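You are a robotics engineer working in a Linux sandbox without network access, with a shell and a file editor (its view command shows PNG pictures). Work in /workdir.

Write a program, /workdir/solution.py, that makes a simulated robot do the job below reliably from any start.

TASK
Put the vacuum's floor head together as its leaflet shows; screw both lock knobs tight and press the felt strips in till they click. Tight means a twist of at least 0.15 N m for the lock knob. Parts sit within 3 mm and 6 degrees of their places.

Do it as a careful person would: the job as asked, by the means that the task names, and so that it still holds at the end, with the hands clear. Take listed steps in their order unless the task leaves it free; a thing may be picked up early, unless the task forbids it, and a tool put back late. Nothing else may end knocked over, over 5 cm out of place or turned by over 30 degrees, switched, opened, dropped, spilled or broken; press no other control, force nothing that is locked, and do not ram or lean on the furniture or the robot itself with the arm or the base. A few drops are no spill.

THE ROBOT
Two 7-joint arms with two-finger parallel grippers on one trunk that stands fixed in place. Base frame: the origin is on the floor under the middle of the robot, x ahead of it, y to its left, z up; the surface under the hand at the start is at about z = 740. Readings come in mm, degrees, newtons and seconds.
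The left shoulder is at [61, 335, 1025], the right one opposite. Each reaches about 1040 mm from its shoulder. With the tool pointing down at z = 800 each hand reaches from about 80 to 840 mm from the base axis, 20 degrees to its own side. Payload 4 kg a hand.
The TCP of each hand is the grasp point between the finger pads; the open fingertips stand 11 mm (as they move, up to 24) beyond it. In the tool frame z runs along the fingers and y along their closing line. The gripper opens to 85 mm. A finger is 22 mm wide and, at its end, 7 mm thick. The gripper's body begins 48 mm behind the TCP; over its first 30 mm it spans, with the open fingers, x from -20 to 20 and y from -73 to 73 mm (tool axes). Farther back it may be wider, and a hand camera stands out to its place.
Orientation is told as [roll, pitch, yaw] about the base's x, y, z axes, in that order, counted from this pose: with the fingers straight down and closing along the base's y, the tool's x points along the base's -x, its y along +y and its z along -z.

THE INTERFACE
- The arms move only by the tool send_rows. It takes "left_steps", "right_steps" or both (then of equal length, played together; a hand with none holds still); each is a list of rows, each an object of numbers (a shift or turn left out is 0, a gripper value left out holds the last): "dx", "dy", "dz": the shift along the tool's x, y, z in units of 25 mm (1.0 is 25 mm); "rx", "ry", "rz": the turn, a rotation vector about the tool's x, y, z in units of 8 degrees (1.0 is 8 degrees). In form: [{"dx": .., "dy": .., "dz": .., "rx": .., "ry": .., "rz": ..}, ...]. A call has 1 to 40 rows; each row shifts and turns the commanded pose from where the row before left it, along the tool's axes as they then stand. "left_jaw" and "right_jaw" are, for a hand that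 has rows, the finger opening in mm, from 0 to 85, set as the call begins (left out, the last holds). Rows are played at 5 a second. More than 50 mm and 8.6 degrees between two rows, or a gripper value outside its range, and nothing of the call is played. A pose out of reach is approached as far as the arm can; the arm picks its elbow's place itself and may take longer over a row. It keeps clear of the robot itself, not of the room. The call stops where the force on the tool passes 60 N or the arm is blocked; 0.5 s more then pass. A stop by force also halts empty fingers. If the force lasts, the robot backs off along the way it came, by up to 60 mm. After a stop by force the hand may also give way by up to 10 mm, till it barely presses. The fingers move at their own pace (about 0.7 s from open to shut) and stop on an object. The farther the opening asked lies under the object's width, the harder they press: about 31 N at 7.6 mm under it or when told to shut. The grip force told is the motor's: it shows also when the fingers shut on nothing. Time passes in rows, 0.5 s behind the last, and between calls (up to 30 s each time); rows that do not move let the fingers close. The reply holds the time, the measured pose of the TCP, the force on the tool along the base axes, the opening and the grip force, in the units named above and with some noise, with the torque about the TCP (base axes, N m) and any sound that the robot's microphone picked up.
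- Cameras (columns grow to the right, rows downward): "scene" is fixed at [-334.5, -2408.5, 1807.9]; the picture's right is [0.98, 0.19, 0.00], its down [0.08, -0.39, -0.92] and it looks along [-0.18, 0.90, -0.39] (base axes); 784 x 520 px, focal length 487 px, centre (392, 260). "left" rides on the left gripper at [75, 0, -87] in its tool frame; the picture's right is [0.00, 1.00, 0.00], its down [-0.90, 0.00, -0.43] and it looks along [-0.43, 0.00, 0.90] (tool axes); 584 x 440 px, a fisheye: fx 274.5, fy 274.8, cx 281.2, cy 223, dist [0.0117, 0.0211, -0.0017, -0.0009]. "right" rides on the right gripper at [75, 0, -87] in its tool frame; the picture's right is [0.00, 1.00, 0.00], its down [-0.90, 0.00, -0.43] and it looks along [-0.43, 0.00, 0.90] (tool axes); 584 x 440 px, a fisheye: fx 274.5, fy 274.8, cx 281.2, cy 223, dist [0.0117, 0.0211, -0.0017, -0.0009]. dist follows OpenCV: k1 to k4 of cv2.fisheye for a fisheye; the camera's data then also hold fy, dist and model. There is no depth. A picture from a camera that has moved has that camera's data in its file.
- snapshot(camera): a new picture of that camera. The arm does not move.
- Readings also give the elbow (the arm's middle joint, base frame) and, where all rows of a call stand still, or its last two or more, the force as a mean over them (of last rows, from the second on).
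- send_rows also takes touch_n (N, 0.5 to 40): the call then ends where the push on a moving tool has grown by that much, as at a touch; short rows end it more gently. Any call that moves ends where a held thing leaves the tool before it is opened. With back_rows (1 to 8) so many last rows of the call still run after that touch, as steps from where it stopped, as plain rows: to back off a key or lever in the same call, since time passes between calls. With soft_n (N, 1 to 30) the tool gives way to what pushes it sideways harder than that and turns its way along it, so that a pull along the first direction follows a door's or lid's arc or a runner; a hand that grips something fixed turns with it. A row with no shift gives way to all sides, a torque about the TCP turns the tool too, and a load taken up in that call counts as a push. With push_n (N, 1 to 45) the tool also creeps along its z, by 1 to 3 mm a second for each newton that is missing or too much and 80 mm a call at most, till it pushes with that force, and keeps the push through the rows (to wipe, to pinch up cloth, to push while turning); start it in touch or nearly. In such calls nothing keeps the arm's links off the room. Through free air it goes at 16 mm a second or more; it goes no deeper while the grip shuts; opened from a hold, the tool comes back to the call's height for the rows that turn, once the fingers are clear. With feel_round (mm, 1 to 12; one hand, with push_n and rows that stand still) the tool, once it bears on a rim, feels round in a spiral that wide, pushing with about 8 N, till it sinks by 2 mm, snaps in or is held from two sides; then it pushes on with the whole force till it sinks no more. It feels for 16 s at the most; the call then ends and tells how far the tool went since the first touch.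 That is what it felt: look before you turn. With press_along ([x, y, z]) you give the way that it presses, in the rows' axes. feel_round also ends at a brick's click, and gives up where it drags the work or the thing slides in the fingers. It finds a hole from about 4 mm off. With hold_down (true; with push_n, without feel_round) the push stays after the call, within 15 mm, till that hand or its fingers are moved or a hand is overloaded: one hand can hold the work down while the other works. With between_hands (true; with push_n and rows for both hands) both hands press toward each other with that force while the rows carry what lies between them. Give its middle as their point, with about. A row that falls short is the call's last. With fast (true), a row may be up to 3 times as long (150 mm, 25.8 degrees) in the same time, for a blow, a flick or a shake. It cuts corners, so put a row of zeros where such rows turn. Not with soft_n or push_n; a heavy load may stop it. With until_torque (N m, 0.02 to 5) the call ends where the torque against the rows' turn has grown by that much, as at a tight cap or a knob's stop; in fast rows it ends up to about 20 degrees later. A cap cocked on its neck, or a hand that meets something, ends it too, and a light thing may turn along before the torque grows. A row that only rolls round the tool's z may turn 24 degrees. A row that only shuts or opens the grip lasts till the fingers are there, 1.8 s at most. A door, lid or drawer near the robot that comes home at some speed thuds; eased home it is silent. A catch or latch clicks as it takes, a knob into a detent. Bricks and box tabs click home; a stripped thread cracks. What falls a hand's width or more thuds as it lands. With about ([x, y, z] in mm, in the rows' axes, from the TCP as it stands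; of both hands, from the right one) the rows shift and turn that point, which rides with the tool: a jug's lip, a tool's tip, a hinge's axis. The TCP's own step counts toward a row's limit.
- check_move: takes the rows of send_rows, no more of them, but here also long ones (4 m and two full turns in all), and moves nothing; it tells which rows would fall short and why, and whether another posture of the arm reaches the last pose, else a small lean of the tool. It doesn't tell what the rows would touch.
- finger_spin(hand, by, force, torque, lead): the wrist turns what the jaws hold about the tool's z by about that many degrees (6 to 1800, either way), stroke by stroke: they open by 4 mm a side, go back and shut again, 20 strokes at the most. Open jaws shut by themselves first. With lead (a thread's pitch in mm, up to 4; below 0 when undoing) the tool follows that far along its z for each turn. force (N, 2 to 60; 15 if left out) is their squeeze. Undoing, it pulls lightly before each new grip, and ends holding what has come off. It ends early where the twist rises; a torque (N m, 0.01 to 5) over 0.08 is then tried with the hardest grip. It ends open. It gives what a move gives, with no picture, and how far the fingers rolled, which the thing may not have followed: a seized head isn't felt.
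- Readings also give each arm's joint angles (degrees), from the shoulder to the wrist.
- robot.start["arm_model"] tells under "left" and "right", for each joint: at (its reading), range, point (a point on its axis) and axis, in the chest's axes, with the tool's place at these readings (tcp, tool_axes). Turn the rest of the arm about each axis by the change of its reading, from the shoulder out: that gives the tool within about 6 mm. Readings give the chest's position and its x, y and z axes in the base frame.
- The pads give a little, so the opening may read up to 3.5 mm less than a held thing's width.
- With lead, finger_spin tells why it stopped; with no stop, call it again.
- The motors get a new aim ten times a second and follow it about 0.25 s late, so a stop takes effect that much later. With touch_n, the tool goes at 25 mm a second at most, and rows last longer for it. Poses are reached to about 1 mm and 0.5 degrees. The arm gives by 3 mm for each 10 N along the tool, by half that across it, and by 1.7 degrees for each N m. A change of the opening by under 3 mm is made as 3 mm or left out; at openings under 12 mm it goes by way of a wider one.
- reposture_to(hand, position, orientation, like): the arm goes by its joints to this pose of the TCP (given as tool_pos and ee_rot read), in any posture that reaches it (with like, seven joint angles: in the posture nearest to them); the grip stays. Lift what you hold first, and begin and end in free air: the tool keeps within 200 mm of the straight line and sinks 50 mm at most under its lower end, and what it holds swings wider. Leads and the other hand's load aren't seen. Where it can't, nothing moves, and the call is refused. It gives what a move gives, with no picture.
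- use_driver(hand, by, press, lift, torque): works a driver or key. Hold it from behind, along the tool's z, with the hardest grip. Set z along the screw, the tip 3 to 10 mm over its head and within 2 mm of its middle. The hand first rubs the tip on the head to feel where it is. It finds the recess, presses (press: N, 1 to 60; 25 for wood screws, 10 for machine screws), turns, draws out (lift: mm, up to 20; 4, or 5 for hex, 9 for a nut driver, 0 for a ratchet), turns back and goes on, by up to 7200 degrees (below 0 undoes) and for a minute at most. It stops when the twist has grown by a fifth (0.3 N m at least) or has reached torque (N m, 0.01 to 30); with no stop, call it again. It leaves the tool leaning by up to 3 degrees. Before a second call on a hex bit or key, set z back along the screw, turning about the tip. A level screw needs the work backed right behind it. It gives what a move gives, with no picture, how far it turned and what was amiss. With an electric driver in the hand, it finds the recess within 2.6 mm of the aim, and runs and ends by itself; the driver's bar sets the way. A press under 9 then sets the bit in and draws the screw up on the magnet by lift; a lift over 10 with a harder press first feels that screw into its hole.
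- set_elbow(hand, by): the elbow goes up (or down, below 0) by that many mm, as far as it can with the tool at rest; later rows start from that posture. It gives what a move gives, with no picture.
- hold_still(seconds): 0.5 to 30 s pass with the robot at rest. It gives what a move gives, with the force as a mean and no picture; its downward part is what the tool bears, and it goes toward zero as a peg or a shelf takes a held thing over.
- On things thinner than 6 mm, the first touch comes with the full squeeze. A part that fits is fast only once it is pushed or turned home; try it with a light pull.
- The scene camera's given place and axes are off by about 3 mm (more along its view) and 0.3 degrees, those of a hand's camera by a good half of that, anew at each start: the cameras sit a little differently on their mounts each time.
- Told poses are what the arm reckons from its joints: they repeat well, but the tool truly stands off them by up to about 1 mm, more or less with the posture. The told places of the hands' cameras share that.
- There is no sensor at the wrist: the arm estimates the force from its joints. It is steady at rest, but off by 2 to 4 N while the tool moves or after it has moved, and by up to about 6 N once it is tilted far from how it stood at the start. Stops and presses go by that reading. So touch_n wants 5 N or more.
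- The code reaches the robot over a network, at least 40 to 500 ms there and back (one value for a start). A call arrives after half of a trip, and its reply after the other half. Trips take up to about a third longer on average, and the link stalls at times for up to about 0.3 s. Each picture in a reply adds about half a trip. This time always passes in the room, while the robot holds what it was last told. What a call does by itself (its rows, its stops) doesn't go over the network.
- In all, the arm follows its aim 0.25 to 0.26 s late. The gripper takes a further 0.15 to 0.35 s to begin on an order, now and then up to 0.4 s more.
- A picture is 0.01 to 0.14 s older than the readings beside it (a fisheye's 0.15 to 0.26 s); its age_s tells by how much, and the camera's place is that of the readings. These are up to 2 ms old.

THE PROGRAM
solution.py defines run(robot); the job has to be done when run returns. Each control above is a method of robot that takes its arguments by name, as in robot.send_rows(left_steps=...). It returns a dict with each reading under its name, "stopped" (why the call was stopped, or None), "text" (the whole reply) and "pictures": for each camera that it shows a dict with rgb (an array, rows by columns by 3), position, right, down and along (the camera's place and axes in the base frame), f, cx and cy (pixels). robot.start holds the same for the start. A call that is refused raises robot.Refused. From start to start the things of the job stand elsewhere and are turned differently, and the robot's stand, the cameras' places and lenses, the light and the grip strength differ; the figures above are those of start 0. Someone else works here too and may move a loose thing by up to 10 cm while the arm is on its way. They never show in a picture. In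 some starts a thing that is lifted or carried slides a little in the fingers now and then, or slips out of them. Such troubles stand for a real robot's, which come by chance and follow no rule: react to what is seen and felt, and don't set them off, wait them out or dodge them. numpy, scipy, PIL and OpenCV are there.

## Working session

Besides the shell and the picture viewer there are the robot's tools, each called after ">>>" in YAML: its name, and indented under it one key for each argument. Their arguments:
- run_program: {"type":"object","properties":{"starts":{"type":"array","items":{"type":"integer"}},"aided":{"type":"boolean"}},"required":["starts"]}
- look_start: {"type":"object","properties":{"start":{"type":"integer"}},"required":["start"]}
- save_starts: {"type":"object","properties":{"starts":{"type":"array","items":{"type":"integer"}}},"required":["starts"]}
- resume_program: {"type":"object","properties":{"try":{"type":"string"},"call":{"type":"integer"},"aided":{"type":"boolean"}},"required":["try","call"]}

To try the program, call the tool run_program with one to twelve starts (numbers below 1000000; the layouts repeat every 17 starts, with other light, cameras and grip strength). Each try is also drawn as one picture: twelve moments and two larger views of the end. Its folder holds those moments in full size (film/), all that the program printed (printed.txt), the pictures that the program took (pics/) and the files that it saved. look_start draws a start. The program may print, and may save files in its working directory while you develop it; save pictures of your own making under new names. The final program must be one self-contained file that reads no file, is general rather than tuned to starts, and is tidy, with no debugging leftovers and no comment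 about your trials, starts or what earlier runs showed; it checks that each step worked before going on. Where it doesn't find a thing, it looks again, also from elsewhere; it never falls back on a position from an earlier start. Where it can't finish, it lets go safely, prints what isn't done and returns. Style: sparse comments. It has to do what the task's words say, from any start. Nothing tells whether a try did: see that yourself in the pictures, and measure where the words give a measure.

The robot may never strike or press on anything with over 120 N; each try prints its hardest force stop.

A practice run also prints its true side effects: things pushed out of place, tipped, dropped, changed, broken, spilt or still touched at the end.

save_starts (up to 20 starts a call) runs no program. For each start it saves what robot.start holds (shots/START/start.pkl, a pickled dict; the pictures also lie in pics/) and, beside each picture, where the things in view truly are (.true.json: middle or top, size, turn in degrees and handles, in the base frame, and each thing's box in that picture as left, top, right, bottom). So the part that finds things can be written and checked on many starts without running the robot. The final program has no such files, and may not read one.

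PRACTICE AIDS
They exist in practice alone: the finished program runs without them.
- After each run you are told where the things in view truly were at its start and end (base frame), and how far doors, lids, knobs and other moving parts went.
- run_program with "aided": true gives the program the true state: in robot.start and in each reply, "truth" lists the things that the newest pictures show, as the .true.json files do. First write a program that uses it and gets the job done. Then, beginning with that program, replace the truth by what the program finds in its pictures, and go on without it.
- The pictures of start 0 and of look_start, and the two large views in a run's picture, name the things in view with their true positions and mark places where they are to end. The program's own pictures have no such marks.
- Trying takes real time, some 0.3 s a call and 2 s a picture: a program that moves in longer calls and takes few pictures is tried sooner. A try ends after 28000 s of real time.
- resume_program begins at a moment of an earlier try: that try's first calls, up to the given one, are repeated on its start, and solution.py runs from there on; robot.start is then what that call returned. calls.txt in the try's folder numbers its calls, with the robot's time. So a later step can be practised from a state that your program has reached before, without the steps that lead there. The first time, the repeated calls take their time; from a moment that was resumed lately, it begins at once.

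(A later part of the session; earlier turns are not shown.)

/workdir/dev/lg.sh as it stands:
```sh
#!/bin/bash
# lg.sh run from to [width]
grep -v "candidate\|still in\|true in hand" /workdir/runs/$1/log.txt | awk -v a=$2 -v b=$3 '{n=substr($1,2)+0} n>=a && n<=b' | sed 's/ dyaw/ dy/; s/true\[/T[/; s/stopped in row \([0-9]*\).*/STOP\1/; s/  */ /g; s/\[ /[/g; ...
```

>>> run_program:
  starts: [69,70,76,74,84,81,68,77]
  aided: true

```text
start 69: the program ran to its end; ended at 1890 s after 936 calls; force stops 0; side effects: none; picture: runs/018_start69/film.png
truly, at the start (base frame, mm): bearing block middle [401.0, 91.0, 746.0], turned -168.0 degrees; front roller middle [482.0, -135.0, 769.0], turned -90.0 degrees; rear wheel middle [562.0, -135.0, 776.0], turned -90.0 degrees; bearing block middle [457.0, -32.0, 766.0], turned 120.0 degrees; front roller middle [482.0, -200.0, 769.0], turned -90.0 degrees; rear wheel middle [562.0, -200.0, 776.0], turned -90.0 degrees; brush motor middle [458.0, -322.0, 759.0], turned 15.0 degrees; idler gear middle [482.0, -270.0, 769.0], turned -90.0 degrees; brush roll middle [717.0, -218.0, 773.0], turned -90.0 degrees; suction throat middle [795.0, -278.0, 762.0], turned 5.0 degrees; sole plate middle [651.0, 338.0, 769.0], turned -90.0 degrees; lock knob middle [449.0, 17.0, 755.0], turned -64.0 degrees; felt strip middle [429.0, 363.0, 751.0], turned -144.0 degrees; lock knob middle [630.0, -238.0, 755.0], turned -53.0 degrees; felt strip middle [464.0, 184.0, 754.0], turned -109.0 degrees; floor head shell middle [640.0, 60.0, 778.0], turned -90.0 degrees
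truly, at the end (base frame, mm): front roller middle [547.0, 128.0, 788.0], turned -90.0 degrees; rear wheel middle [687.0, 93.0, 786.0], turned -91.0 degrees; front roller middle [545.0, -12.0, 788.0], turned -90.0 degrees; rear wheel middle [685.0, 18.0, 786.0], turned -91.0 degrees; brush roll middle [579.0, 59.0, 778.0], turned -91.0 degrees; suction throat middle [629.0, 57.0, 772.0], turned -91.0 degrees; sole plate middle [623.0, 56.0, 797.0], turned -91.0 degrees; lock knob middle [646.0, 156.0, 801.0], turned -146.0 degrees; felt strip middle [614.0, 114.0, 800.0], turned 89.0 degrees; lock knob middle [643.0, -44.0, 801.0], turned -135.0 degrees; felt strip middle [612.0, -2.0, 800.0], turned 89.0 degrees
Trying again: something is in the way at the front roller
Trying again: something is in the way at the lock knob

start 70: the program ran to its end; ended at 2234 s after 949 calls; force stops 0; side effects: none; picture: runs/018_start70/film.png
truly, at the start (base frame, mm): bearing block middle [376.0, 170.0, 757.0], turned 38.0 degrees; front roller middle [432.0, -135.0, 769.0], turned -90.0 degrees; rear wheel middle [512.0, -135.0, 776.0], turned -90.0 degrees; bearing block middle [358.0, 71.0, 746.0], turned 117.0 degrees; front roller middle [432.0, -200.0, 769.0], turned -90.0 degrees; rear wheel middle [512.0, -200.0, 776.0], turned -90.0 degrees; brush motor middle [598.0, -308.0, 759.0], turned -168.0 degrees; idler gear middle [432.0, -270.0, 769.0], turned -90.0 degrees; brush roll middle [667.0, -218.0, 773.0], turned -90.0 degrees; suction throat middle [396.0, -330.0, 766.0], turned -134.0 degrees; sole plate middle [601.0, 338.0, 769.0], turned -90.0 degrees; lock knob middle [416.0, -37.0, 755.0], turned -40.0 degrees; felt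 strip middle [416.0, 277.0, 754.0], turned 71.0 degrees; lock knob middle [396.0, -90.0, 755.0], turned -104.0 degrees; felt strip middle [674.0, 260.0, 754.0], turned -99.0 degrees; floor head shell middle [590.0, 60.0, 778.0], turned -90.0 degrees
truly, at the end (base frame, mm): bearing block middle [532.0, 170.0, 772.0], turned -90.0 degrees; front roller middle [500.0, 130.0, 788.0], turned -91.0 degrees; rear wheel middle [640.0, 97.0, 786.0], turned -90.0 degrees; front roller middle [499.0, -10.0, 788.0], turned -91.0 degrees; rear wheel middle [639.0, 22.0, 786.0], turned -91.0 degrees; brush roll middle [532.0, 61.0, 778.0], turned -90.0 degrees; suction throat middle [582.0, 60.0, 772.0], turned -90.0 degrees; sole plate middle [577.0, 59.0, 797.0], turned -91.0 degrees; lock knob middle [598.0, 159.0, 801.0], turned -72.0 degrees; felt strip middle [568.0, 117.0, 800.0], turned 89.0 degrees; lock knob middle [597.0, -41.0, 801.0], turned 134.0 degrees; felt strip middle [566.0, 1.0, 800.0], turned 89.0 degrees
Trying again: no grip reaches the bearing block
Trying again: no grip reaches the bearing block
Trying again: no grip reaches the bearing block
Trying again: no grip reaches the bearing block

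start 76: the program ran to its end; ended at 2221 s after 1158 calls; force stops 0; side effects: none; picture: runs/018_start76/film.png
truly, at the start (base frame, mm): bearing block middle [255.0, 439.0, 751.0], turned 83.0 degrees; front roller middle [332.0, -135.0, 769.0], turned -90.0 degrees; rear wheel middle [412.0, -135.0, 776.0], turned -90.0 degrees; bearing block middle [343.0, 172.0, 766.0], turned -154.0 degrees; front roller middle [332.0, -200.0, 769.0], turned -90.0 degrees; rear wheel middle [412.0, -200.0, 776.0], turned -90.0 degrees; brush motor middle [303.0, -369.0, 754.0], turned -62.0 degrees; idler gear middle [332.0, -270.0, 769.0], turned -90.0 degrees; brush roll middle [567.0, -218.0, 773.0], turned -90.0 degrees; suction throat middle [495.0, -218.0, 766.0], turned 33.0 degrees; sole plate middle [501.0, 338.0, 769.0], turned -90.0 degrees; lock knob middle [330.0, -14.0, 755.0], turned 91.0 degrees; felt strip middle [314.0, 271.0, 754.0], turned -179.0 degrees; lock knob middle [423.0, -342.0, 755.0], turned 85.0 degrees; felt strip middle [301.0, 324.0, 754.0], turned 21.0 degrees; floor head shell middle [490.0, 60.0, 778.0], turned -90.0 degrees
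truly, at the end (base frame, mm): front roller middle [399.0, 128.0, 788.0], turned -90.0 degrees; rear wheel middle [540.0, 97.0, 786.0], turned -90.0 degrees; front roller middle [400.0, -12.0, 788.0], turned -90.0 degrees; rear wheel middle [540.0, 21.0, 786.0], turned -90.0 degrees; brush roll middle [432.0, 60.0, 778.0], turned -90.0 degrees; sole plate middle [476.0, 59.0, 797.0], turned -90.0 degrees; lock knob middle [498.0, 159.0, 801.0], turned 161.0 degrees; felt strip middle [466.0, 1.0, 800.0], turned -90.0 degrees; lock knob middle [498.0, -41.0, 801.0], turned 68.0 degrees; felt strip middle [466.0, 117.0, 800.0], turned 90.0 degrees; new impeller middle [539.0, -720.0, 752.0], turned -90.0 degrees
Trying again: the left hand did not get there: stopped in row 14 (left hand): the held thing left the tool; the commanded pose is now the measured one
Trying again: the bearing block slipped in the hand
Trying again: the right hand did not get there: stopped in row 8 (right hand): the held thing left the tool; the commanded pose is now the measured one

start 74: the program ran to its end; ended at 2297 s after 1274 calls; force stops 0; side effects: none; picture: runs/018_start74/film.png
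truly, at the start (base frame, mm): bearing block middle [276.0, 231.0, 757.0], turned 73.0 degrees; front roller middle [332.0, -185.0, 769.0], turned -90.0 degrees; rear wheel middle [412.0, -185.0, 776.0], turned -90.0 degrees; bearing block middle [298.0, 192.0, 766.0], turned 65.0 degrees; front roller middle [332.0, -250.0, 769.0], turned -90.0 degrees; rear wheel middle [412.0, -250.0, 776.0], turned -90.0 degrees; brush motor middle [484.0, -276.0, 759.0], turned -18.0 degrees; idler gear middle [332.0, -320.0, 769.0], turned -90.0 degrees; brush roll middle [567.0, -268.0, 773.0], turned -90.0 degrees; suction throat middle [647.0, -332.0, 763.0], turned 22.0 degrees; sole plate middle [501.0, 288.0, 769.0], turned -90.0 degrees; lock knob middle [458.0, 238.0, 755.0], turned 164.0 degrees; felt strip middle [351.0, 233.0, 754.0], turned -109.0 degrees; lock knob middle [298.0, -80.0, 755.0], turned 111.0 degrees; felt strip middle [272.0, 391.0, 746.0], turned -89.0 degrees; floor head shell middle [490.0, 10.0, 778.0], turned -90.0 degrees
truly, at the end (base frame, mm): rear wheel middle [539.0, 48.0, 786.0], turned -89.0 degrees; rear wheel middle [540.0, -28.0, 786.0], turned -90.0 degrees; brush roll middle [432.0, 9.0, 778.0], turned -89.0 degrees; sole plate middle [476.0, 9.0, 797.0], turned -89.0 degrees; lock knob middle [496.0, 109.0, 801.0], turned 174.0 degrees; felt strip middle [467.0, -49.0, 800.0], turned -89.0 degrees; lock knob middle [498.0, -91.0, 801.0], turned 57.0 degrees; felt strip middle [325.0, 379.0, 755.0], turned -90.0 degrees; new impeller middle [539.0, -770.0, 752.0], turned -90.0 degrees
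Trying again: no grip reaches the felt strip
Trying again: no grip reaches the felt strip
Trying again: no grip reaches the felt strip
Trying again: no grip reaches the felt strip
Trying again: no grip reaches the felt strip
Trying again: no grip reaches the felt strip
Trying again: no grip reaches the felt strip
Trying again: no grip reaches the felt strip
Trying again: no grip reaches the felt strip
Trying again: no grip reaches the felt strip
Trying again: no grip reaches the felt strip
Trying again: no grip reaches the felt strip
Stopped: the felt strip could not be put in. Not done: felt strip

start 84: the program ran to its end; ended at 1972 s after 950 calls; force stops 0; side effects: none; picture: runs/018_start84/film.png
truly, at the start (base frame, mm): bearing block middle [288.0, -96.0, 766.0], turned 101.0 degrees; front roller middle [282.0, -135.0, 769.0], turned -90.0 degrees; rear wheel middle [362.0, -135.0, 776.0], turned -90.0 degrees; bearing block middle [273.0, 28.0, 766.0], turned 104.0 degrees; front roller middle [282.0, -200.0, 769.0], turned -90.0 degrees; rear wheel middle [362.0, -200.0, 776.0], turned -90.0 degrees; brush motor middle [344.0, -246.0, 759.0], turned 10.0 degrees; idler gear middle [282.0, -270.0, 769.0], turned -90.0 degrees; brush roll middle [517.0, -218.0, 773.0], turned -90.0 degrees; suction throat middle [447.0, -221.0, 766.0], turned 163.0 degrees; sole plate middle [451.0, 338.0, 769.0], turned -90.0 degrees; lock knob middle [243.0, -93.0, 755.0], turned 1.0 degrees; felt strip middle [218.0, 181.0, 746.0], turned -68.0 degrees; lock knob middle [233.0, -349.0, 751.0], turned 135.0 degrees; felt strip middle [333.0, 446.0, 754.0], turned -60.0 degrees; floor head shell middle [440.0, 60.0, 778.0], turned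 -90.0 degrees
truly, at the end (base frame, mm): front roller middle [347.0, 128.0, 788.0], turned -90.0 degrees; rear wheel middle [487.0, 96.0, 786.0], turned -90.0 degrees; bearing block middle [378.0, 168.0, 772.0], turned 90.0 degrees; front roller middle [347.0, -12.0, 788.0], turned -90.0 degrees; rear wheel middle [487.0, 20.0, 786.0], turned -90.0 degrees; brush roll middle [379.0, 58.0, 778.0], turned -90.0 degrees; sole plate middle [424.0, 58.0, 797.0], turned -90.0 degrees; lock knob middle [445.0, 158.0, 801.0], turned 0.0 degrees; felt strip middle [414.0, 0.0, 800.0], turned -90.0 degrees; lock knob middle [446.0, -42.0, 801.0], turned -176.0 degrees; felt strip middle [413.0, 116.0, 800.0], turned -90.0 degrees; new impeller middle [489.0, -720.0, 752.0], turned -90.0 degrees
Trying again: something is in the way at the brush roll
Trying again: no grip reaches the lock knob

start 81: the program ran to its end; ended at 1562 s after 773 calls; force stops 0; side effects: none; picture: runs/018_start81/film.png
truly, at the start (base frame, mm): bearing block middle [342.0, -117.0, 766.0], turned -28.0 degrees; front roller middle [382.0, -135.0, 769.0], turned -90.0 degrees; rear wheel middle [462.0, -135.0, 776.0], turned -90.0 degrees; bearing block middle [413.0, 195.0, 766.0], turned -16.0 degrees; front roller middle [382.0, -200.0, 769.0], turned -90.0 degrees; rear wheel middle [462.0, -200.0, 776.0], turned -90.0 degrees; brush motor middle [441.0, -355.0, 759.0], turned -71.0 degrees; idler gear middle [382.0, -270.0, 769.0], turned -90.0 degrees; brush roll middle [617.0, -218.0, 773.0], turned -90.0 degrees; suction throat middle [686.0, -250.0, 764.0], turned 113.0 degrees; sole plate middle [551.0, 338.0, 769.0], turned -90.0 degrees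; lock knob middle [321.0, 205.0, 746.0], turned -140.0 degrees; felt strip middle [500.0, 377.0, 754.0], turned -88.0 degrees; lock knob middle [540.0, -290.0, 755.0], turned 86.0 degrees; felt strip middle [393.0, 384.0, 754.0], turned 113.0 degrees; floor head shell middle [540.0, 60.0, 778.0], turned -90.0 degrees
truly, at the end (base frame, mm): front roller middle [446.0, 128.0, 788.0], turned -90.0 degrees; rear wheel middle [586.0, 97.0, 786.0], turned -90.0 degrees; bearing block middle [478.0, 168.0, 772.0], turned -90.0 degrees; front roller middle [446.0, -12.0, 788.0], turned -90.0 degrees; rear wheel middle [586.0, 20.0, 786.0], turned -90.0 degrees; brush roll middle [478.0, 58.0, 778.0], turned -90.0 degrees; suction throat middle [529.0, 58.0, 772.0], turned -90.0 degrees; sole plate middle [524.0, 59.0, 797.0], turned -90.0 degrees; lock knob middle [544.0, 159.0, 801.0], turned 129.0 degrees; felt strip middle [514.0, 1.0, 800.0], turned 90.0 degrees; lock knob middle [544.0, -41.0, 801.0], turned -76.0 degrees; felt strip middle [513.0, 117.0, 800.0], turned -90.0 degrees; new impeller middle [589.0, -720.0, 752.0], turned -90.0 degrees

start 68: the program ran to its end; ended at 2082 s after 1037 calls; force stops 0; side effects: none; picture: runs/018_start68/film.png
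truly, at the start (base frame, mm): bearing block middle [322.0, 8.0, 766.0], turned -64.0 degrees; front roller middle [332.0, -85.0, 769.0], turned -90.0 degrees; rear wheel middle [412.0, -85.0, 776.0], turned -90.0 degrees; bearing block middle [319.0, -46.0, 766.0], turned 61.0 degrees; front roller middle [332.0, -150.0, 769.0], turned -90.0 degrees; rear wheel middle [412.0, -150.0, 776.0], turned -90.0 degrees; brush motor middle [464.0, -321.0, 754.0], turned -49.0 degrees; idler gear middle [332.0, -220.0, 769.0], turned -90.0 degrees; brush roll middle [567.0, -168.0, 773.0], turned -90.0 degrees; suction throat middle [349.0, -281.0, 766.0], turned 47.0 degrees; sole plate middle [501.0, 388.0, 769.0], turned -90.0 degrees; lock knob middle [476.0, -133.0, 755.0], turned 81.0 degrees; felt strip middle [283.0, 323.0, 752.0], turned -33.0 degrees; lock knob middle [280.0, -162.0, 748.0], turned 38.0 degrees; felt strip middle [362.0, 484.0, 754.0], turned -18.0 degrees; floor head shell middle [490.0, 110.0, 778.0], turned -90.0 degrees
truly, at the end (base frame, mm): front roller middle [405.0, 185.0, 788.0], turned -91.0 degrees; rear wheel middle [545.0, 152.0, 786.0], turned -91.0 degrees; front roller middle [403.0, 46.0, 788.0], turned -91.0 degrees; rear wheel middle [543.0, 76.0, 786.0], turned -91.0 degrees; brush roll middle [436.0, 116.0, 778.0], turned -91.0 degrees; sole plate middle [481.0, 114.0, 797.0], turned -91.0 degrees; lock knob middle [503.0, 214.0, 801.0], turned -1.0 degrees; felt strip middle [470.0, 56.0, 800.0], turned -91.0 degrees; lock knob middle [500.0, 14.0, 801.0], turned -115.0 degrees; felt strip middle [472.0, 172.0, 800.0], turned -90.0 degrees; new impeller middle [539.0, -670.0, 752.0], turned -90.0 degrees
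Trying again: the right hand did not get there: stopped in row 16 (right hand): the held thing left the tool; the commanded pose is now the measured one

start 77: the program ran to its end; ended at 1813 s after 842 calls; force stops 0; side effects: none; picture: runs/018_start77/film.png
truly, at the start (base frame, mm): bearing block middle [449.0, -165.0, 766.0], turned 178.0 degrees; front roller middle [482.0, -135.0, 769.0], turned -90.0 degrees; rear wheel middle [562.0, -135.0, 776.0], turned -90.0 degrees; bearing block middle [635.0, -192.0, 766.0], turned 54.0 degrees; front roller middle [482.0, -200.0, 769.0], turned -90.0 degrees; rear wheel middle [562.0, -200.0, 776.0], turned -90.0 degrees; brush motor middle [652.0, -339.0, 759.0], turned -145.0 degrees; idler gear middle [482.0, -270.0, 769.0], turned -90.0 degrees; brush roll middle [717.0, -218.0, 773.0], turned -90.0 degrees; suction throat middle [645.0, -145.0, 766.0], turned -90.0 degrees; sole plate middle [651.0, 338.0, 769.0], turned -90.0 degrees; lock knob middle [430.0, -256.0, 748.0], turned -157.0 degrees; felt strip middle [464.0, 361.0, 754.0], turned -179.0 degrees; lock knob middle [538.0, -299.0, 755.0], turned 107.0 degrees; felt strip middle [444.0, 181.0, 754.0], turned -24.0 degrees; floor head shell middle [640.0, 60.0, 778.0], turned -90.0 degrees
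truly, at the end (base frame, mm): bearing block middle [581.0, 171.0, 772.0], turned -90.0 degrees; front roller middle [549.0, 131.0, 788.0], turned -90.0 degrees; rear wheel middle [688.0, 99.0, 786.0], turned -91.0 degrees; front roller middle [548.0, -9.0, 788.0], turned -90.0 degrees; rear wheel middle [688.0, 23.0, 786.0], turned -90.0 degrees; brush roll middle [581.0, 61.0, 778.0], turned -90.0 degrees; suction throat middle [631.0, 61.0, 772.0], turned -90.0 degrees; sole plate middle [626.0, 62.0, 797.0], turned -90.0 degrees; lock knob middle [647.0, 161.0, 801.0], turned -104.0 degrees; felt strip middle [616.0, 120.0, 800.0], turned -90.0 degrees; lock knob middle [646.0, -39.0, 801.0], turned 94.0 degrees; felt strip middle [615.0, 4.0, 800.0], turned -90.0 degrees
Trying again: the lock knob was not gripped well
```

```bash
cd /workdir/runs; for r in 018_start*; do echo "== $r"; grep "TROUBLE\|REFUSED\|leant\|END\|thud\|heard" $r/log.txt | grep -v snap | cut -c1-190 | head -12; done
```

```text
== 018_start68
#898 t1838 TROUBLE the right hand did not get there: stopped in row 16 (right hand): the held thing left the tool; the commanded pose is now the measured one
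#1037 t2082 END real 2399
== 018_start69
#542 t898 TROUBLE something is in the way at the front roller
#745 t1404 TROUBLE something is in the way at the lock knob
#936 t1890 END real 2143
== 018_start70
#254 t499 TROUBLE no grip reaches the bearing block
#296 t574 TROUBLE no grip reaches the bearing block
#338 t651 TROUBLE no grip reaches the bearing block
#382 t734 TROUBLE no grip reaches the bearing block
#949 t2233 END real 2299
== 018_start74
#788 t1588 TROUBLE no grip reaches the felt strip
#833 t1654 TROUBLE no grip reaches the felt strip
#875 t1711 TROUBLE no grip reaches the felt strip
#920 t1779 TROUBLE no grip reaches the felt strip
#962 t1837 TROUBLE no grip reaches the felt strip
#1005 t1900 TROUBLE no grip reaches the felt strip
#1049 t1962 TROUBLE no grip reaches the felt strip
#1092 t2024 TROUBLE no grip reaches the felt strip
#1134 t2081 TROUBLE no grip reaches the felt strip
#1178 t2147 TROUBLE no grip reaches the felt strip
#1220 t2204 TROUBLE no grip reaches the felt strip
#1263 t2267 TROUBLE no grip reaches the felt strip
== 018_start76
#315 t541 TROUBLE the left hand did not get there: stopped in row 14 (left hand): the held thing left the tool; the commanded pose is now the measured one
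#569 t977 TROUBLE the bearing block slipped in the hand
#934 t1514 TROUBLE the right hand did not get there: stopped in row 8 (right hand): the held thing left the tool; the commanded pose is now the measured one
#1158 t2220 END real 2455
== 018_start77
#577 t970 TROUBLE the lock knob was not gripped well
#842 t1813 END real 2050
== 018_start81
#773 t1562 END real 1815
== 018_start84
#331 t584 TROUBLE something is in the way at the brush roll
#626 t1029 TROUBLE no grip reaches the lock knob
#950 t1971 END real 2137
```

```bash
cd /workdir/dev; grep -n "==== " /workdir/runs/018_start74/log.txt | tail -32 | awk '{printf "%s %s %s; ", $1,$4,$5}'; echo; bash lg.sh 018_start74 640 860 200 | head -90
```

```text
126:#417 GO rear; 139:#458 GO front; 152:#498 GO front; 176:#545 GO sole; 189:#588 GO lock; 210:#630 GO lock; 232:#672 GO felt; 247:#720 GO felt; 256:#757 GO felt; 284:#788 UPSET felt; 289:#799 GO felt; 317:#833 UPSET felt; 322:#843 GO felt; 350:#875 UPSET felt; 355:#886 GO felt; 383:#920 UPSET felt; 388:#930 GO felt; 416:#962 UPSET felt; 421:#972 GO felt; 449:#1005 UPSET felt; 454:#1015 GO felt; 482:#1049 UPSET felt; 487:#1059 GO felt; 515:#1092 UPSET felt; 520:#1102 GO felt; 548:#1134 UPSET felt; 553:#1144 GO felt; 581:#1178 UPSET felt; 586:#1188 GO felt; 614:#1220 UPSET felt; 619:#1230 GO felt; 647:#1263 UPSET felt; 
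#643 before grip lock knob @[457.9 237.9 749.] y120.0 err[-0.09 -0.14 -0.09] dy 46.0 T[458, 238, 755] 0.72 0.79 1361.39 [0.19 0.13]
#649 at grip [0.29 0.89 -0.09 0. 0.26 -0.09] None
#650 gripped 25.20 21.50 [-0.21 0.49 -0.09 0. 0.16 -0.09]
#652 in hand lock knob @[458.1 238.1 749.2] y179.9 err[0.1 0.06 0.14] dy -74.1 T[458, 238, 755] [-0.4 -0.39 0.] 0.66
#657 in hand lock knob @[496.5 108.6 820.6] y-149.7 err[-0.47 -0.44 0.5] dy -73.7 tilt 1/0 T[497, 109, 826] [-0.07 -0.07 -0.12 0.1 -0.59 0.] 0.63 0.63
#657 shell [-0.58 -0.16 0.15 -0.05 -0. -0.02] 0.67 @[449.3 8.7 751.4] y0.3 err[-0.65 -0.1 0.45] dy 0.3 T[491, 9, 778]
#662 down (0 0) 6.76 [-0.15 0.71] STOP14
#663 reply finger_spin ['fingers rolled: 890.0', 'strokes: 6']
#663 spin 890.00 [495.7 109.7 826.1]
#664 reply finger_spin ['fingers rolled: 720.0', 'strokes: 5']
#664 spin 720.00 [495.8 109.5 823.6]
#665 reply finger_spin ['fingers rolled: 553.0', 'strokes: 6', 'stopped: the twist at the wrist rose to the torque asked for']
#665 stop the twist at the wrist rose to the torque asked for
#665 spin 553.00 the twist at the wrist rose to the torque asked for [496.4 108.6 822.3]
#666 reply finger_spin ['fingers rolled: 1.0', 'strokes: 2', 'stopped: the twist at the wrist rose to the torque asked for']
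#666 stop the twist at the wrist rose to the torque asked for
#672 shell [-0.59 -0.41 0.19 -0.08 0.04 0.32] 0.70 @[448.8 8.3 751.6] y0.6 err[-0.22 -0.25 0.53] dy -0.4 T[490, 9, 778]
#672 ==== GO felt strip real 1720
#682 refined felt strip @[351.5 232.2 748.3] y-18.8 err[0.48 -0.76 -1.05] dy 0.2 T[351, 233, 754] (0.75 0.79 5687.20)
#683 plan felt strip True right 11.70 35.70 0.32 0.02 0.00 0.00 [466.38 -49.49 794.38]
#687 before grip felt strip @[351.6 232.7 749.1] y-18.9 err[0.57 -0.3 -0.28] dy 0.1 T[351, 233, 754] 0.93 0.93 1404.04 [0.47 0.15]
#693 at grip [-0.46 -0.23 -0. 0.02 -0.21 -0.12] None
#694 gripped 12.00 24.90 [-0.3 -0.07 -0.2 0.02 -0.21 -0.02]
#696 in hand felt strip @[352.5 232.5 748.6] y-19.0 err[0.51 -0.53 -0.73] dy -0.0 T[352, 233, 754] [-0.13 -0.45 0.] 0.86
#701 in hand felt strip @[467.8 -49.9 812.9] y0.4 err[-0.18 -0.94 -0.42] dy -0.6 T[468, -49, 818] [-0.04 0.06 0.13 0.01 -0.1 0.13] 0.89 0.89
#701 shell [0.31 -0.41 -0.03 -0. -0. 0.04] 0.61 @[449.1 7.9 751.3] y0.6 err[0.1 -0.62 0.35] dy -0.4 T[490, 9, 778]
#706 down (0 0) 1.98 [-0.46 0.18] STOP11
#715 reply send_rows ['heard: snap']
#715 pressed 1.36 -0.54 True
#720 shell [0.25 0.12 0.11 0.01 0.01 0.03] 0.62 @[449.3 8. 751.5] y0.7 err[0.35 -0.48 0.46] dy -0.3 T[490, 9, 778]
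#720 ==== GO felt strip real 1781
#729 refined felt strip @[276.5 390.4 744.5] y0.6 err[-0.15 -0.65 -1.45] dy -0.4 tilt 90/90 T[272, 391, 746] (0.39 0.90 4050.22)
#733 searched felt strip @[277.1 390.2 746.1] y-32.8 err[0.43 -0.85 0.1] dy -33.8 tilt 90/90 T[272, 391, 746] (0.47 0.80 6182.21)
#734 plan felt strip False left 59.70 75.70 0.75 15.08 15.00 90.00 [329.36 379.93 757.84]
#738 before grip felt strip @[277. 390.4 745.7] y17.7 err[0.37 -0.63 -0.3] dy 16.7 tilt 90/90 T[272, 391, 746] 0.43 0.88 1973.96 [0.28 0.32]
#744 at grip [0.35 -0.06 0.47 -0.13 -0.05 -0.07] None
#745 gripped 59.90 22.90 [0.28 -0.06 0.59 -0.03 -0.05 -0.07]
#747 in hand felt strip @[276.4 389.5 745.7] y0.1 err[-0.21 -0.55 -0.25] dy -0.9 tilt 89/90 T[272, 390, 746] [0.16 -0.22 -0.] 0.79
#755 set down -1.64 STOP14
#757 ==== GO felt strip real 1835
#765 refined felt strip @[329.4 379. 755.4] y4.9 err[-0.25 0.01 0.45] dy 4.9 tilt 90/90 T[325, 379, 755] (0.60 0.79 4735.12)
#769 searched felt strip @[329.2 378.8 754.6] y-16.6 err[-0.41 -0.23 -0.43] dy -16.6 tilt 90/90 T[325, 379, 755] (0.54 0.84 7211.40)
#771 check right hand would fall short: row 17, 18, 19, 20, 21 (row 17: the arm would meet the other arm; short by 20.0 mm and 5.0 degrees; another posture of the arm reaches the last pose)
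#772 check right hand would fall short: row 17, 18, 19, 20 (row 17: the arm would meet the other arm; short by 20.0 mm and 5.0 degrees; no clear posture reaches the last pose from here; it does with t
#772 out of reach felt strip right False
#773 check right hand would fall short: row 17, 18, 19, 20 (row 17: the arm would meet the other arm; short by 20.0 mm and 5.0 degrees; no clear posture reaches the last pose from here; it does with t
#774 check right hand would fall short: row 16, 17, 18, 19, 20 (row 16: the arm would meet the other arm; short by 21.0 mm and 1.0 degrees; another posture of the arm reaches the last pose)
#775 check right hand would fall short: row 30, 31, 32, 33, 34, 35 (row 30: the arm would meet the other arm; short by 23.0 mm and 1.0 degrees; no clear posture reaches the last pose from here; it doe
#775 out of reach felt strip right False
#776 check right hand would fall short: row 30, 31, 32, 33, 34, 35 (row 30: the arm would meet the other arm; short by 23.0 mm and 1.0 degrees; no clear posture reaches the last pose from here; it doe
#777 check right hand would fall short: row 17, 18, 19, 20, 21 (row 17: the arm would meet the other arm; short by 20.0 mm and 5.0 degrees; another posture of the arm reaches the last pose)
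#778 check right hand would fall short: row 17, 18, 19, 20 (row 17: the arm would meet the other arm; short by 20.0 mm and 5.0 degrees; no clear posture reaches the last pose from here; it does with t
#778 out of reach felt strip right False
#779 check right hand would fall short: row 17, 18, 19, 20 (row 17: the arm would meet the other arm; short by 20.0 mm and 5.0 degrees; no clear posture reaches the last pose from here; it does with t
#780 check right hand would fall short: row 16, 17, 18, 19, 20 (row 16: the arm would meet the other arm; short by 21.0 mm and 1.0 degrees; another posture of the arm reaches the last pose)
#781 check right hand would fall short: row 30, 31, 32, 33, 34, 35 (row 30: the arm would meet the other arm; short by 23.0 mm and 1.0 degrees; no clear posture reaches the last pose from here; it doe
#781 out of reach felt strip right False
#782 check right hand would fall short: row 30, 31, 32, 33, 34, 35 (row 30: the arm would meet the other arm; short by 23.0 mm and 1.0 degrees; no clear posture reaches the last pose from here; it doe
#783 check right hand would fall short: row 17, 18, 19, 20, 21 (row 17: the arm would meet the other arm; short by 20.0 mm and 5.0 degrees; another posture of the arm reaches the last pose)
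#784 check right hand would fall short: row 17, 18, 19, 20 (row 17: the arm would meet the other arm; short by 20.0 mm and 5.0 degrees; no clear posture reaches the last pose from here; it does with t
#784 out of reach felt strip right False
#785 check right hand would fall short: row 17, 18, 19, 20 (row 17: the arm would meet the other arm; short by 20.0 mm and 5.0 degrees; no clear posture reaches the last pose from here; it does with t
#786 check right hand would fall short: row 16, 17, 18, 19, 20 (row 16: the arm would meet the other arm; short by 21.0 mm and 1.0 degrees; another posture of the arm reaches the last pose)
#787 check right hand would fall short: row 30, 31, 32, 33, 34, 35 (row 30: the arm would meet the other arm; short by 23.0 mm and 1.0 degrees; no clear posture reaches the last pose from here; it doe
#787 out of reach felt strip right False
#788 check right hand would fall short: row 30, 31, 32, 33, 34, 35 (row 30: the arm would meet the other arm; short by 23.0 mm and 1.0 degrees; no clear posture reaches the last pose from here; it doe
#788 TROUBLE no grip reaches the felt strip
#788 ==== UPSET felt strip real 1868
#799 review [-0.15 0.28 -0.42 0. -0.04 0.12] [-0.16 0. -0.05 -0.01 0.01 0.01] 0.71 @[449.2 8. 751.4] y0.7 err[0.19 -0.47 0.4] dy -0.3 T[490, 9, 778]
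#799 ==== GO felt strip real 1882
#809 refined felt strip @[329.4 379.1 754.7] y20.3 err[-0.28 0.02 -0.31] dy 20.3 tilt 90/90 T[325, 379, 755] (0.52 0.82 4517.30)
#813 searched felt strip @[329.4 378.9 754.7] y-30.0 err[-0.24 -0.17 -0.31] dy -30.0 tilt 90/90 T[325, 379, 755] (0.55 0.85 7255.59)
#816 check right hand would fall short: row 18, 19, 20, 21 (row 18: the arm would meet the other arm; short by 31.0 mm and 0.0 degrees; another posture of the arm reaches the last pose)
#817 check right hand would fall short: row 18, 19, 20 (row 18: the arm would meet the other arm; short by 31.0 mm and 0.0 degrees; no clear posture reaches the last pose from here; it does with the t
#817 out of reach felt strip right False
#818 check right hand would fall short: row 18, 19, 20 (row 18: the arm would meet the other arm; short by 31.0 mm and 0.0 degrees; no clear posture reaches the last pose from here; it does with the t
#819 check right hand would fall short: row 17, 18, 19, 20 (row 17: the arm would meet the other arm; short by 32.0 mm and 0.0 degrees; another posture of the arm reaches the last pose)
#820 check right hand would fall short: row 31, 32, 33, 34, 35 (row 31: the arm would meet the other arm; short by 14.0 mm and 0.0 degrees; no clear posture reaches the last pose from here; it does wi
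#820 out of reach felt strip right False
#821 check right hand would fall short: row 31, 32, 33, 34, 35 (row 31: the arm would meet the other arm; short by 14.0 mm and 0.0 degrees; no clear posture reaches the last pose from here; it does wi
#822 check right hand would fall short: row 18, 19, 20, 21 (row 18: the arm would meet the other arm; short by 31.0 mm and 0.0 degrees; another posture of the arm reaches the last pose)
#823 check right hand would fall short: row 18, 19, 20 (row 18: the arm would meet the other arm; short by 31.0 mm and 0.0 degrees; no clear posture reaches the last pose from here; it does with the t
#823 out of reach felt strip right False
#824 check right hand would fall short: row 18, 19, 20 (row 18: the arm would meet the other arm; short by 31.0 mm and 0.0 degrees; no clear posture reaches the last pose from here; it does with the t
#825 check right hand would fall short: row 17, 18, 19, 20 (row 17: the arm would meet the other arm; short by 32.0 mm and 0.0 degrees; another posture of the arm reaches the last pose)
#826 check right hand would fall short: row 31, 32, 33, 34, 35 (row 31: the arm would meet the other arm; short by 14.0 mm and 0.0 degrees; no clear posture reaches the last pose from here; it does wi
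#826 out of reach felt strip right False
#827 check right hand would fall short: row 31, 32, 33, 34, 35 (row 31: the arm would meet the other arm; short by 14.0 mm and 0.0 degrees; no clear posture reaches the last pose from here; it does wi
#828 check right hand would fall short: row 18, 19, 20, 21 (row 18: the arm would meet the other arm; short by 31.0 mm and 0.0 degrees; another posture of the arm reaches the last pose)
#829 check right hand would fall short: row 18, 19, 20 (row 18: the arm would meet the other arm; short by 31.0 mm and 0.0 degrees; no clear posture reaches the last pose from here; it does with the t
```

```bash
cd /workdir/dev; bash lg.sh 018_start70 195 254 230 | cut -c1-210 | head -24; echo ...; bash lg.sh 018_start70 383 470 200 | grep -v " check \| shell " | head -40
```

```text
#195 before grip idler gear @[431.1 -270. 769.] y-1.1 err[-0.86 -0.02 0.01] dy -1.1 tilt 0/15 T[432, -270, 769] 0.81 0.81 474.61 [0.48 0.04]
#202 at grip [-0.36 -0.39 -0.51 0.43 -0.3 0.02] None
#203 gripped 5.90 39.80 [-0.46 -0.29 -0.41 0.33 -0.3 0.02]
#205 in hand idler gear @[432. -269.8 769.3] y-1.0 err[-0.02 0.2 0.31] dy -0.0 tilt 0/15 T[432, -270, 769] [0.85 -0.19 -0.] 0.75
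#210 in hand idler gear @[554.9 -35.5 810.9] y-0.1 err[0.9 0.53 0.89] dy -0.2 tilt 1/15 T[554, -36, 810] [0.01 -0.14 0.24 -0.04 0. -0.02] 0.82 0.82
#210 shell [0.13 0.06 -0.32 -0.03 -0.02 0.01] 0.75 @[548.8 60.6 750.9] y0.0 err[-0.21 0.6 -0.06] dy 0.0 T[590, 60, 778]
#215 down (0 0) 1.59 [0.65 -0.05] STOP14
#216 down again 1.49 [0.75 0.05]
#222 shell [0.02 0.2 0.03 -0.02 0.01 0.02] 0.77 @[548.8 60.8 751.] y0.1 err[-0.19 0.83 0.01] dy 0.1 T[590, 60, 778]
#222 ==== GO bearing block real 542
#230 refined bearing block @[374.4 65.5 746.3] y69.6 err[0.08 0.6 0.26] dy 42.6 tilt 90/90 T[358, 71, 746] (0.78 0.78 4328.06)
#234 searched bearing block @[374.4 65.2 745.5] y69.5 err[0.01 0.32 -0.47] dy 42.5 tilt 90/90 T[358, 71, 746] (0.82 0.74 6670.39)
#235 check right hand would fall short: row 19, 20, 21 (row 19: the arm would meet the other arm; short by 2.0 mm and 6.0 degrees; another posture of the arm reaches the last pose)
#237 check right hand would fall short: row 16, 17, 18 (row 16: the arm would meet the other arm; short by 6.0 mm and 2.0 degrees; another posture of the arm reaches the last pose)
#238 check right hand would fall short: row 16, 17, 18 (row 16: the arm would meet the other arm; short by 6.0 mm and 2.0 degrees; another posture of the arm reaches the last pose)
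#238 out of reach bearing block right False
#239 check right hand would fall short: row 16, 17, 18 (row 16: the arm would meet the other arm; short by 6.0 mm and 2.0 degrees; another posture of the arm reaches the last pose)
#240 check right hand would fall short: row 12, 13, 14 (row 12: the arm would meet the other arm; short by 6.0 mm and 0.0 degrees; another posture of the arm reaches the last pose)
#241 check right hand would fall short: row 23, 24, 25 (row 23: the arm would meet the other arm; short by 6.0 mm and 0.0 degrees; another posture of the arm reaches the last pose)
#241 out of reach bearing block right False
#242 check right hand would fall short: row 23, 24, 25 (row 23: the arm would meet the other arm; short by 6.0 mm and 0.0 degrees; another posture of the arm reaches the last pose)
#243 check right hand would fall short: row 16, 17, 18 (row 16: the arm would meet the other arm; short by 6.0 mm and 2.0 degrees; another posture of the arm reaches the last pose)
#244 check right hand would fall short: row 16, 17, 18 (row 16: the arm would meet the other arm; short by 6.0 mm and 2.0 degrees; another posture of the arm reaches the last pose)
#244 out of reach bearing block right False
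...
#393 review [-0.13 0.11 -0.11 -0.07 -0. 0.04] [-0.09 0.02 -0.04 -0.07 -0. 0.02] 0.80 @[548.8 60.4 751.1] y-0.1 err[-0.21 0.39 0.08] dy -0.1 T[590, 60, 778]
#393 ==== GO bearing block real 779
#401 refined bearing block @[374.3 65.5 745.9] y69.5 err[-0.01 0.62 -0.12] dy 42.5 tilt 90/90 T[358, 71, 746] (0.85 0.85 4485.54)
#405 searched bearing block @[374.3 65.5 745.9] y69.4 err[-0.03 0.63 -0.13] dy 42.4 tilt 90/90 T[358, 71, 746] (0.87 0.82 6678.46)
#407 plan bearing block False right 22 28 1.18 45.86 45.00 0.00 [423.77 70.49 752.01]
#412 before grip bearing block @[374.2 65.1 746.2] y69.6 err[-0.19 0.21 0.16] dy 42.6 tilt 90/90 T[358, 71, 746] 0.72 0.68 723.48 [0.48 0.21]
#418 at grip [-0.56 -0.28 -0.27 -0.08 0.37 0.11] None
#419 gripped 22.60 33.20 [-0.35 0.01 -0.26 -0.08 0.27 0.13]
#421 in hand bearing block @[372.2 61.1 746.7] y-117.6 err[-1.3 -1.87 0.55] dy 86.4 tilt 91/90 T[358, 71, 746] [0.14 0.17 -0.] 0.57
#429 set down -0.27 STOP15
#431 ==== GO bearing block real 847
#439 refined bearing block @[426.6 71.9 749.8] y32.7 err[-0.43 -0.15 1.29] dy -0.3 T[427, 72, 766] (0.88 0.67 3895.90)
#440 plan bearing block True right 22 46 0.25 0.05 0.00 0.00 [530.68 -49.58 755.08]
#444 before grip bearing block @[427.2 71.6 749.] y31.2 err[0.33 -0.53 0.44] dy -1.8 tilt 1/0 T[427, 72, 766] 0.87 0.69 1446.66 [0.85 1.54]
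#450 at grip [0.31 -0.33 -0.46 0.27 0.01 0.18] None
#451 gripped 21.80 32.50 [0.4 -0.28 -0.06 0.27 0.01 0.18]
#453 in hand bearing block @[427.4 71.8 749.] y31.4 err[-0.36 -1.38 -0.57] dy -0.6 tilt 1/0 T[428, 73, 767] [0.36 -0.12 0.] 0.64
#458 in hand bearing block @[531.5 -49.3 799.9] y179.8 err[-0.53 0.34 0.3] dy -0.2 tilt 1/1 T[532, -50, 817] [-0. 0.03 -0.04 0.02 1.08 -0.3] 0.80 0.80
#463 down (0 0) 0.21 [0.1 0.01] STOP20
#469 ==== GO bearing block real 915
```

```bash
cd /workdir/dev; bash lg.sh 018_start84 310 360 200 | grep -v " shell " | head -20; echo; bash lg.sh 018_start84 590 690 170 | grep -v " shell " | head -50
```

```text
#313 ==== GO brush roll real 640
#322 refined brush roll @[516.6 -219.2 772.] y0.1 err[-0.37 -1.2 -1.04] dy 0.1 tilt 0/15 T[517, -218, 773] (0.89 0.68 16188.92)
#323 plan brush roll True right 34 50 0.06 0.00 0.00 0.00 [380.64 58.53 777.26]
#327 before grip brush roll @[516.8 -219.4 772.7] y0.0 err[-0.19 -1.38 -0.27] dy 0.0 tilt 0/15 T[517, -218, 773] 0.88 0.72 13568.50 [0.26 0.08]
#331 at grip [-1.32 1.21 4.43 -0.2 -0.24 0.07] it fell short
#331 TROUBLE something is in the way at the brush roll
#331 ==== UPSET brush roll real 658
#341 review [0.29 0.04 -0.09 -0.04 -0.01 -0.1] [0.16 -0.11 -0.25 0.01 -0.04 -0.11] 0.71 @[398.8 58.4 750.5] y-0.1 err[0.79 -1.64 -0.46] dy -0.1 T[439, 60, 778]
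#341 ==== GO brush roll real 670
#349 refined brush roll @[517.1 -218.9 772.1] y0.1 err[0.13 -0.94 -0.88] dy 0.1 tilt 0/15 T[517, -218, 773] (0.89 0.64 16054.82)
#350 plan brush roll True right 34 50 0.06 0.06 0.00 0.00 [380.81 58.46 777.01]
#354 before grip brush roll @[516.8 -218.7 772.7] y0.0 err[-0.22 -0.68 -0.3] dy 0.0 tilt 0/15 T[517, -218, 773] 0.90 0.75 12680.02 [0.43 0.24]
#360 at grip [0.33 1.03 0.27 0.3 -0.14 0.19] None

#592 ==== GO lock knob real 1013
#602 refined lock knob @[237. -349.1 746.] y-174.9 err[-0.03 -0.71 -0.78] dy -39.9 tilt 44/44 T[233, -349, 751] (0.62 0.72 2105.88)
#607 searched lock knob @[237.3 -349.2 746.2] y-3.9 err[0.21 -0.95 -0.54] dy -48.9 tilt 44/44 T[233, -349, 751] (0.61 0.70 3473.30)
#609 check left hand would fall short: row 15, 16, 17, 18, 20 (row 15: the arm would meet the other arm; short by 35.0 mm and 1.0 degrees; another posture of the arm reac
#610 check left hand would fall short: row 29, 33, 34 (row 29: the arm would meet the other arm; short by 35.0 mm and 1.0 degrees; no clear posture reaches the last pose 
#610 out of reach lock knob left False
#611 check left hand would fall short: row 29, 33, 34 (row 29: the arm would meet the other arm; short by 35.0 mm and 1.0 degrees; no clear posture reaches the last pose 
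#612 check left hand would fall short: row 15, 16, 17, 18, 19, 20, 21 (row 15: the arm would meet the other arm; short by 22.0 mm and 5.0 degrees; another posture of the 
#613 check left hand would fall short: row 28, 29, 30 (row 28: the arm would meet the other arm; short by 22.0 mm and 5.0 degrees; no clear posture reaches the last pose 
#613 out of reach lock knob left False
#614 check left hand would fall short: row 28, 29, 30 (row 28: the arm would meet the other arm; short by 22.0 mm and 5.0 degrees; no clear posture reaches the last pose 
#615 check left hand would fall short: row 15, 16, 20 (row 15: the arm would meet the other arm; short by 45.0 mm and 3.0 degrees; another posture of the arm reaches the 
#616 check left hand would fall short: row 28, 29 (row 28: the arm would meet the other arm; short by 12.0 mm and 1.0 degrees; another posture of the arm reaches the last
#616 out of reach lock knob left False
#617 check left hand would fall short: row 28, 29 (row 28: the arm would meet the other arm; short by 12.0 mm and 1.0 degrees; another posture of the arm reaches the last
#618 check left hand would fall short: row 17, 18, 19, 20, 21, 22, 23 (row 17: the arm would meet the other arm; short by 28.0 mm and 7.0 degrees; another posture of the 
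#619 check left hand would fall short: row 17, 18, 19, 20, 21 (row 17: the arm would meet the other arm; short by 28.0 mm and 7.0 degrees; no clear posture reaches the la
#619 out of reach lock knob left False
#620 check left hand would fall short: row 17, 18, 19, 20, 21 (row 17: the arm would meet the other arm; short by 28.0 mm and 7.0 degrees; no clear posture reaches the la
#621 check left hand would fall short: row 16, 17, 18 (row 16: the arm would meet the other arm; short by 9.0 mm and 0.0 degrees; another posture of the arm reaches the l
#622 check left hand would fall short: row 31, 32, 33, 34 (row 31: the arm would meet the other arm; short by 7.0 mm and 0.0 degrees; no clear posture reaches the last po
#622 out of reach lock knob left False
#623 check left hand would fall short: row 31, 32, 33, 34 (row 31: the arm would meet the other arm; short by 7.0 mm and 0.0 degrees; no clear posture reaches the last po
#624 check left hand would fall short: row 14, 15, 16, 17, 18, 19, 20 (row 14: the arm would meet the other arm; short by 9.0 mm and 2.0 degrees; another posture of the a
#625 check left hand would fall short: row 27, 28, 29 (row 27: the arm would meet the other arm; short by 7.0 mm and 1.0 degrees; no clear posture reaches the last pose f
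#625 out of reach lock knob left False
#626 check left hand would fall short: row 27, 28, 29 (row 27: the arm would meet the other arm; short by 7.0 mm and 1.0 degrees; no clear posture reaches the last pose f
#626 TROUBLE no grip reaches the lock knob
#626 ==== UPSET lock knob real 1055
#636 review [-0.03 -0.68 -0.31 -0.03 -0.01 -0.12] [0.16 -0.64 0.13 -0.03 -0.02 -0.05] 0.62 @[397.8 57.2 751.2] y0.1 err[-1.18 -1.65 0.21] dy 0.1 T[440, 59, 778]
#636 ==== GO lock knob real 1069
#646 refined lock knob @[237. -349. 746.5] y-3.9 err[-0.01 -0.66 -0.21] dy -48.9 tilt 44/44 T[233, -349, 751] (0.59 0.75 1986.67)
#650 searched lock knob @[237.2 -349.2 746.7] y-3.8 err[0.17 -0.82 -0.03] dy -48.8 tilt 44/44 T[233, -349, 751] (0.61 0.71 3489.63)
#652 plan lock knob False left 25.40 49.40 0.93 14.25 45.00 0.00 [435.06 -211. 751.71]
#656 before grip lock knob @[236.1 -348.7 745.7] y-3.8 err[-0.96 -0.4 -1.02] dy -48.8 tilt 44/44 T[233, -349, 751] 0.76 0.70 1217.32 [1.56 0.2]
#662 at grip [0.54 -0.12 -0.17 -0.09 -0.18 -0.02] None
#663 gripped 25.60 42.40 [0.43 0.76 1.15 0.1 -0.21 0.29]
#665 in hand lock knob @[237.1 -349.7 745.6] y114.7 err[-0.87 -0.41 -1.14] dy 68.7 tilt 43/43 T[234, -350, 751] [-0.84 -0.59 -0.] 0.75
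#673 set down -1.49 STOP16
#675 ==== GO lock knob real 1140
#683 refined lock knob @[434.4 -210.9 749.1] y159.8 err[-0.62 -0.89 0.01] dy 66.8 T[435, -210, 755] (0.67 0.64 4106.67)
#684 plan lock knob True left 25.40 49.40 0.19 0.03 0.00 0.00 [446.05 -42.65 794.2]
#688 before grip lock knob @[434.4 -211.1 748.7] y159.8 err[-0.64 -1.06 -0.41] dy 66.8 T[435, -210, 755] 0.69 0.70 1347.04 [0.18 0.04]
```

```bash
cd /workdir/runs/018_start70; grep -n "#2[2-5][0-9] " trace.txt | cut -c1-230 | head -12; grep "to \[ 280" trace.txt | sed 's/ aim.* q / q /' | head -12; cat /workdir/dev/e7.py | head -50; grep -c . calls.txt; sed -n 236,240p calls.txt | cut -c1-250
```

```text
85:#220 right 2 to [549.32 -32.08 839.8 ] aim [0. 0. 0.] at [-0.22 -1.55 -0.1 ] [-0.25 -0.45  0.18] lag [ 0.22 -1.89  0.34] F [-0.4, 1.0, 0.3] q [ 17.  50. -28.  75.  24.  61. -48.] 
86:#224 right 10 to [346.54  73.24 838.01] aim [0. 0. 0.] at [-0.34 -2.86 -1.2 ] [-0.13 -0.29  0.02] lag [0. 0. 0.] F [-0.8, -0.1, 1.0] q [ 39.  41. -26.  93.  22.  51. -79.] 
87:#228 right 19 to [362.17  61.27 838.01] aim [0. 0. 0.] at [ 0.03 -2.39 -1.2 ] [-0.23 -0.21  0.12] lag [0. 0. 0.] F [-0.8, 0.8, -0.1] q [ 21.  52. -56.  93.  48.  62.  23.] 
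88:#232 right 32 to [366.42  92.73 838.01] aim [0. 0. 0.] at [-0.22 -2.55 -1.7 ] [-0.28 -0.31  0.29] lag [0. 0. 0.] F [-1.1, 0.0, 0.9] q [  52.   47.   -3.   75.    3.   68. -152.] 
89:#236 right 27 to [ 280. -600. 1030.] aim [0. 0. 0.] at [ 0.8  -1.62  0.6 ] [-0.24 -0.33  0.2 ] lag [0. 0. 0.] F [0.7, 1.1, 0.2] q [-18.   7.  38. 103.  -5.  71.   7.] 
90:#256 right 7 to [ 280. -600. 1060.] aim [0. 0. 0.] at [ 0.6  -0.22  0.9 ] [-0.32 -0.4   0.2 ] lag [0. 0. 0.] F [0.0, 1.3, -0.3] q [-17.   6.  38.  99.  -4.  76.   6.] 
91:#257 right 3 to [ 280. -600. 1030.] aim [0. 0. 0.] at [ 0.7  -1.32  0.7 ] [-0.24 -0.33  0.1 ] lag [0. 0. 0.] F [0.2, 1.0, 1.2] q [-18.   7.  38. 103.  -5.  71.   7.] 
92:#259 left 21 to [538.38  43.33 915.12] aim [0. 0. 0.] at [-2.88 -1.33  0.48] [ 0.07 -0.08 -0.47] lag [0. 0. 0.] F [0.0, 1.4, 1.1] q [ 47.  41.  29.  75. -20.  69. -57.] 
#1 right 34 to [ 280. -600. 1030.] q [-67.   8. -18. 102.   2.  71.  -2.] 
#54 left 18 to [ 280.  600. 1030.] q [ -1.  10.  59. 103.  -9.  72.  13.] 
#236 right 27 to [ 280. -600. 1030.] q [-18.   7.  38. 103.  -5.  71.   7.] 
#256 right 7 to [ 280. -600. 1060.] q [-17.   6.  38.  99.  -4.  76.   6.] 
#257 right 3 to [ 280. -600. 1030.] q [-18.   7.  38. 103.  -5.  71.   7.] 
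#278 left 39 to [ 280.  600. 1030.] q [-36.   7.  18. 103.  -2.  70.   4.] 
#298 right 7 to [ 280. -600. 1060.] q [-17.   6.  38.  99.  -4.  76.   6.] 
#299 right 3 to [ 280. -600. 1030.] q [-18.   7.  38. 103.  -5.  71.   7.] 
#320 left 39 to [ 280.  600. 1030.] q [-85.  10. -40. 102.   7.  71.  -6.] 
#340 right 7 to [ 280. -600. 1060.] q [-18.   6.  38.  99.  -4.  76.   6.] 
#341 right 3 to [ 280. -600. 1030.] q [-18.   7.  38. 103.  -5.  71.   7.] 
#362 left 39 to [ 280.  600. 1030.] q [-108.   24.  -78.  101.   24.   75.  -26.] STOP
import time
def rows_of(arm, poses):
    chain=[arm.aim]+poses
    return [dict(zip(('dx','dy','dz','rx','ry','rz'),map(float,untwist(inv(a)@b)/(25,25,25,8,8,8)))) for a,b in zip(chain,chain[1:])]
def run(robot):
    L,R=Arm(robot,'left'),Arm(robot,'right')
    f=open('out.txt','w')
    def P(*a): print(*a,file=f,flush=True)
    for a in (L,R):
        a.travel(tool_pose((380,a.out*430,1020),90*a.out),915); P(a.side,a.reply[a.side+'_joint angles'])
    rng=np.random.default_rng(1)
    for a in (R,L):
        for k in range(26):
            g=tool_pose((rng.uniform(200,420),-a.out*rng.uniform(-250,200),rng.uniform(830,880)),rng.uniform(-180,180),np.r_[rng.uniform(-40,40,2),0])
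            p=a.route(a.aim,g,35); c=p[len(p)%3::3]+[g]
            r=robot.check_move(**{a.side+'_steps':rows_of(a,c)})
            st=a.play(p+[g]); miss=untwist(inv(g)@a.pose)
            P(a.side[0],g[:3,3].round(),'strain %.1f'%a.strain(g),'miss %.0f %.0f'%(norm(miss[:3]),norm(miss[3:])),len(c),np.round(a.reply[a.side+'_joint angles']).astype(int),(st or '')[:60],r['text'].split('short: ')[-1][:170])
            if norm(miss[:3])>4 or norm(miss[3:])>2.5 or a.reply[a.side+'_joint angles'][5]<0:
                a.play(a.route(a.aim,tool_pose((380,a.out*430,1020),90*a.out),35))
                try: a.read(robot.reposture_to(hand=a.side,position=[380,a.out*430,1020],orientation=[0,0,90*a.out],like=[-25,6,-8,105,0,69,107])); a.aim=a.pose
                except robot.Refused as e: P('refused',e)
        a.play(a.route(a.aim,tool_pose((380,a.out*430,1020),90*a.out),35))
949
236 498.6 s send_rows
237 499.1 s check_move
238 499.6 s check_move
239 500.2 s check_move
240 501.3 s check_move
```

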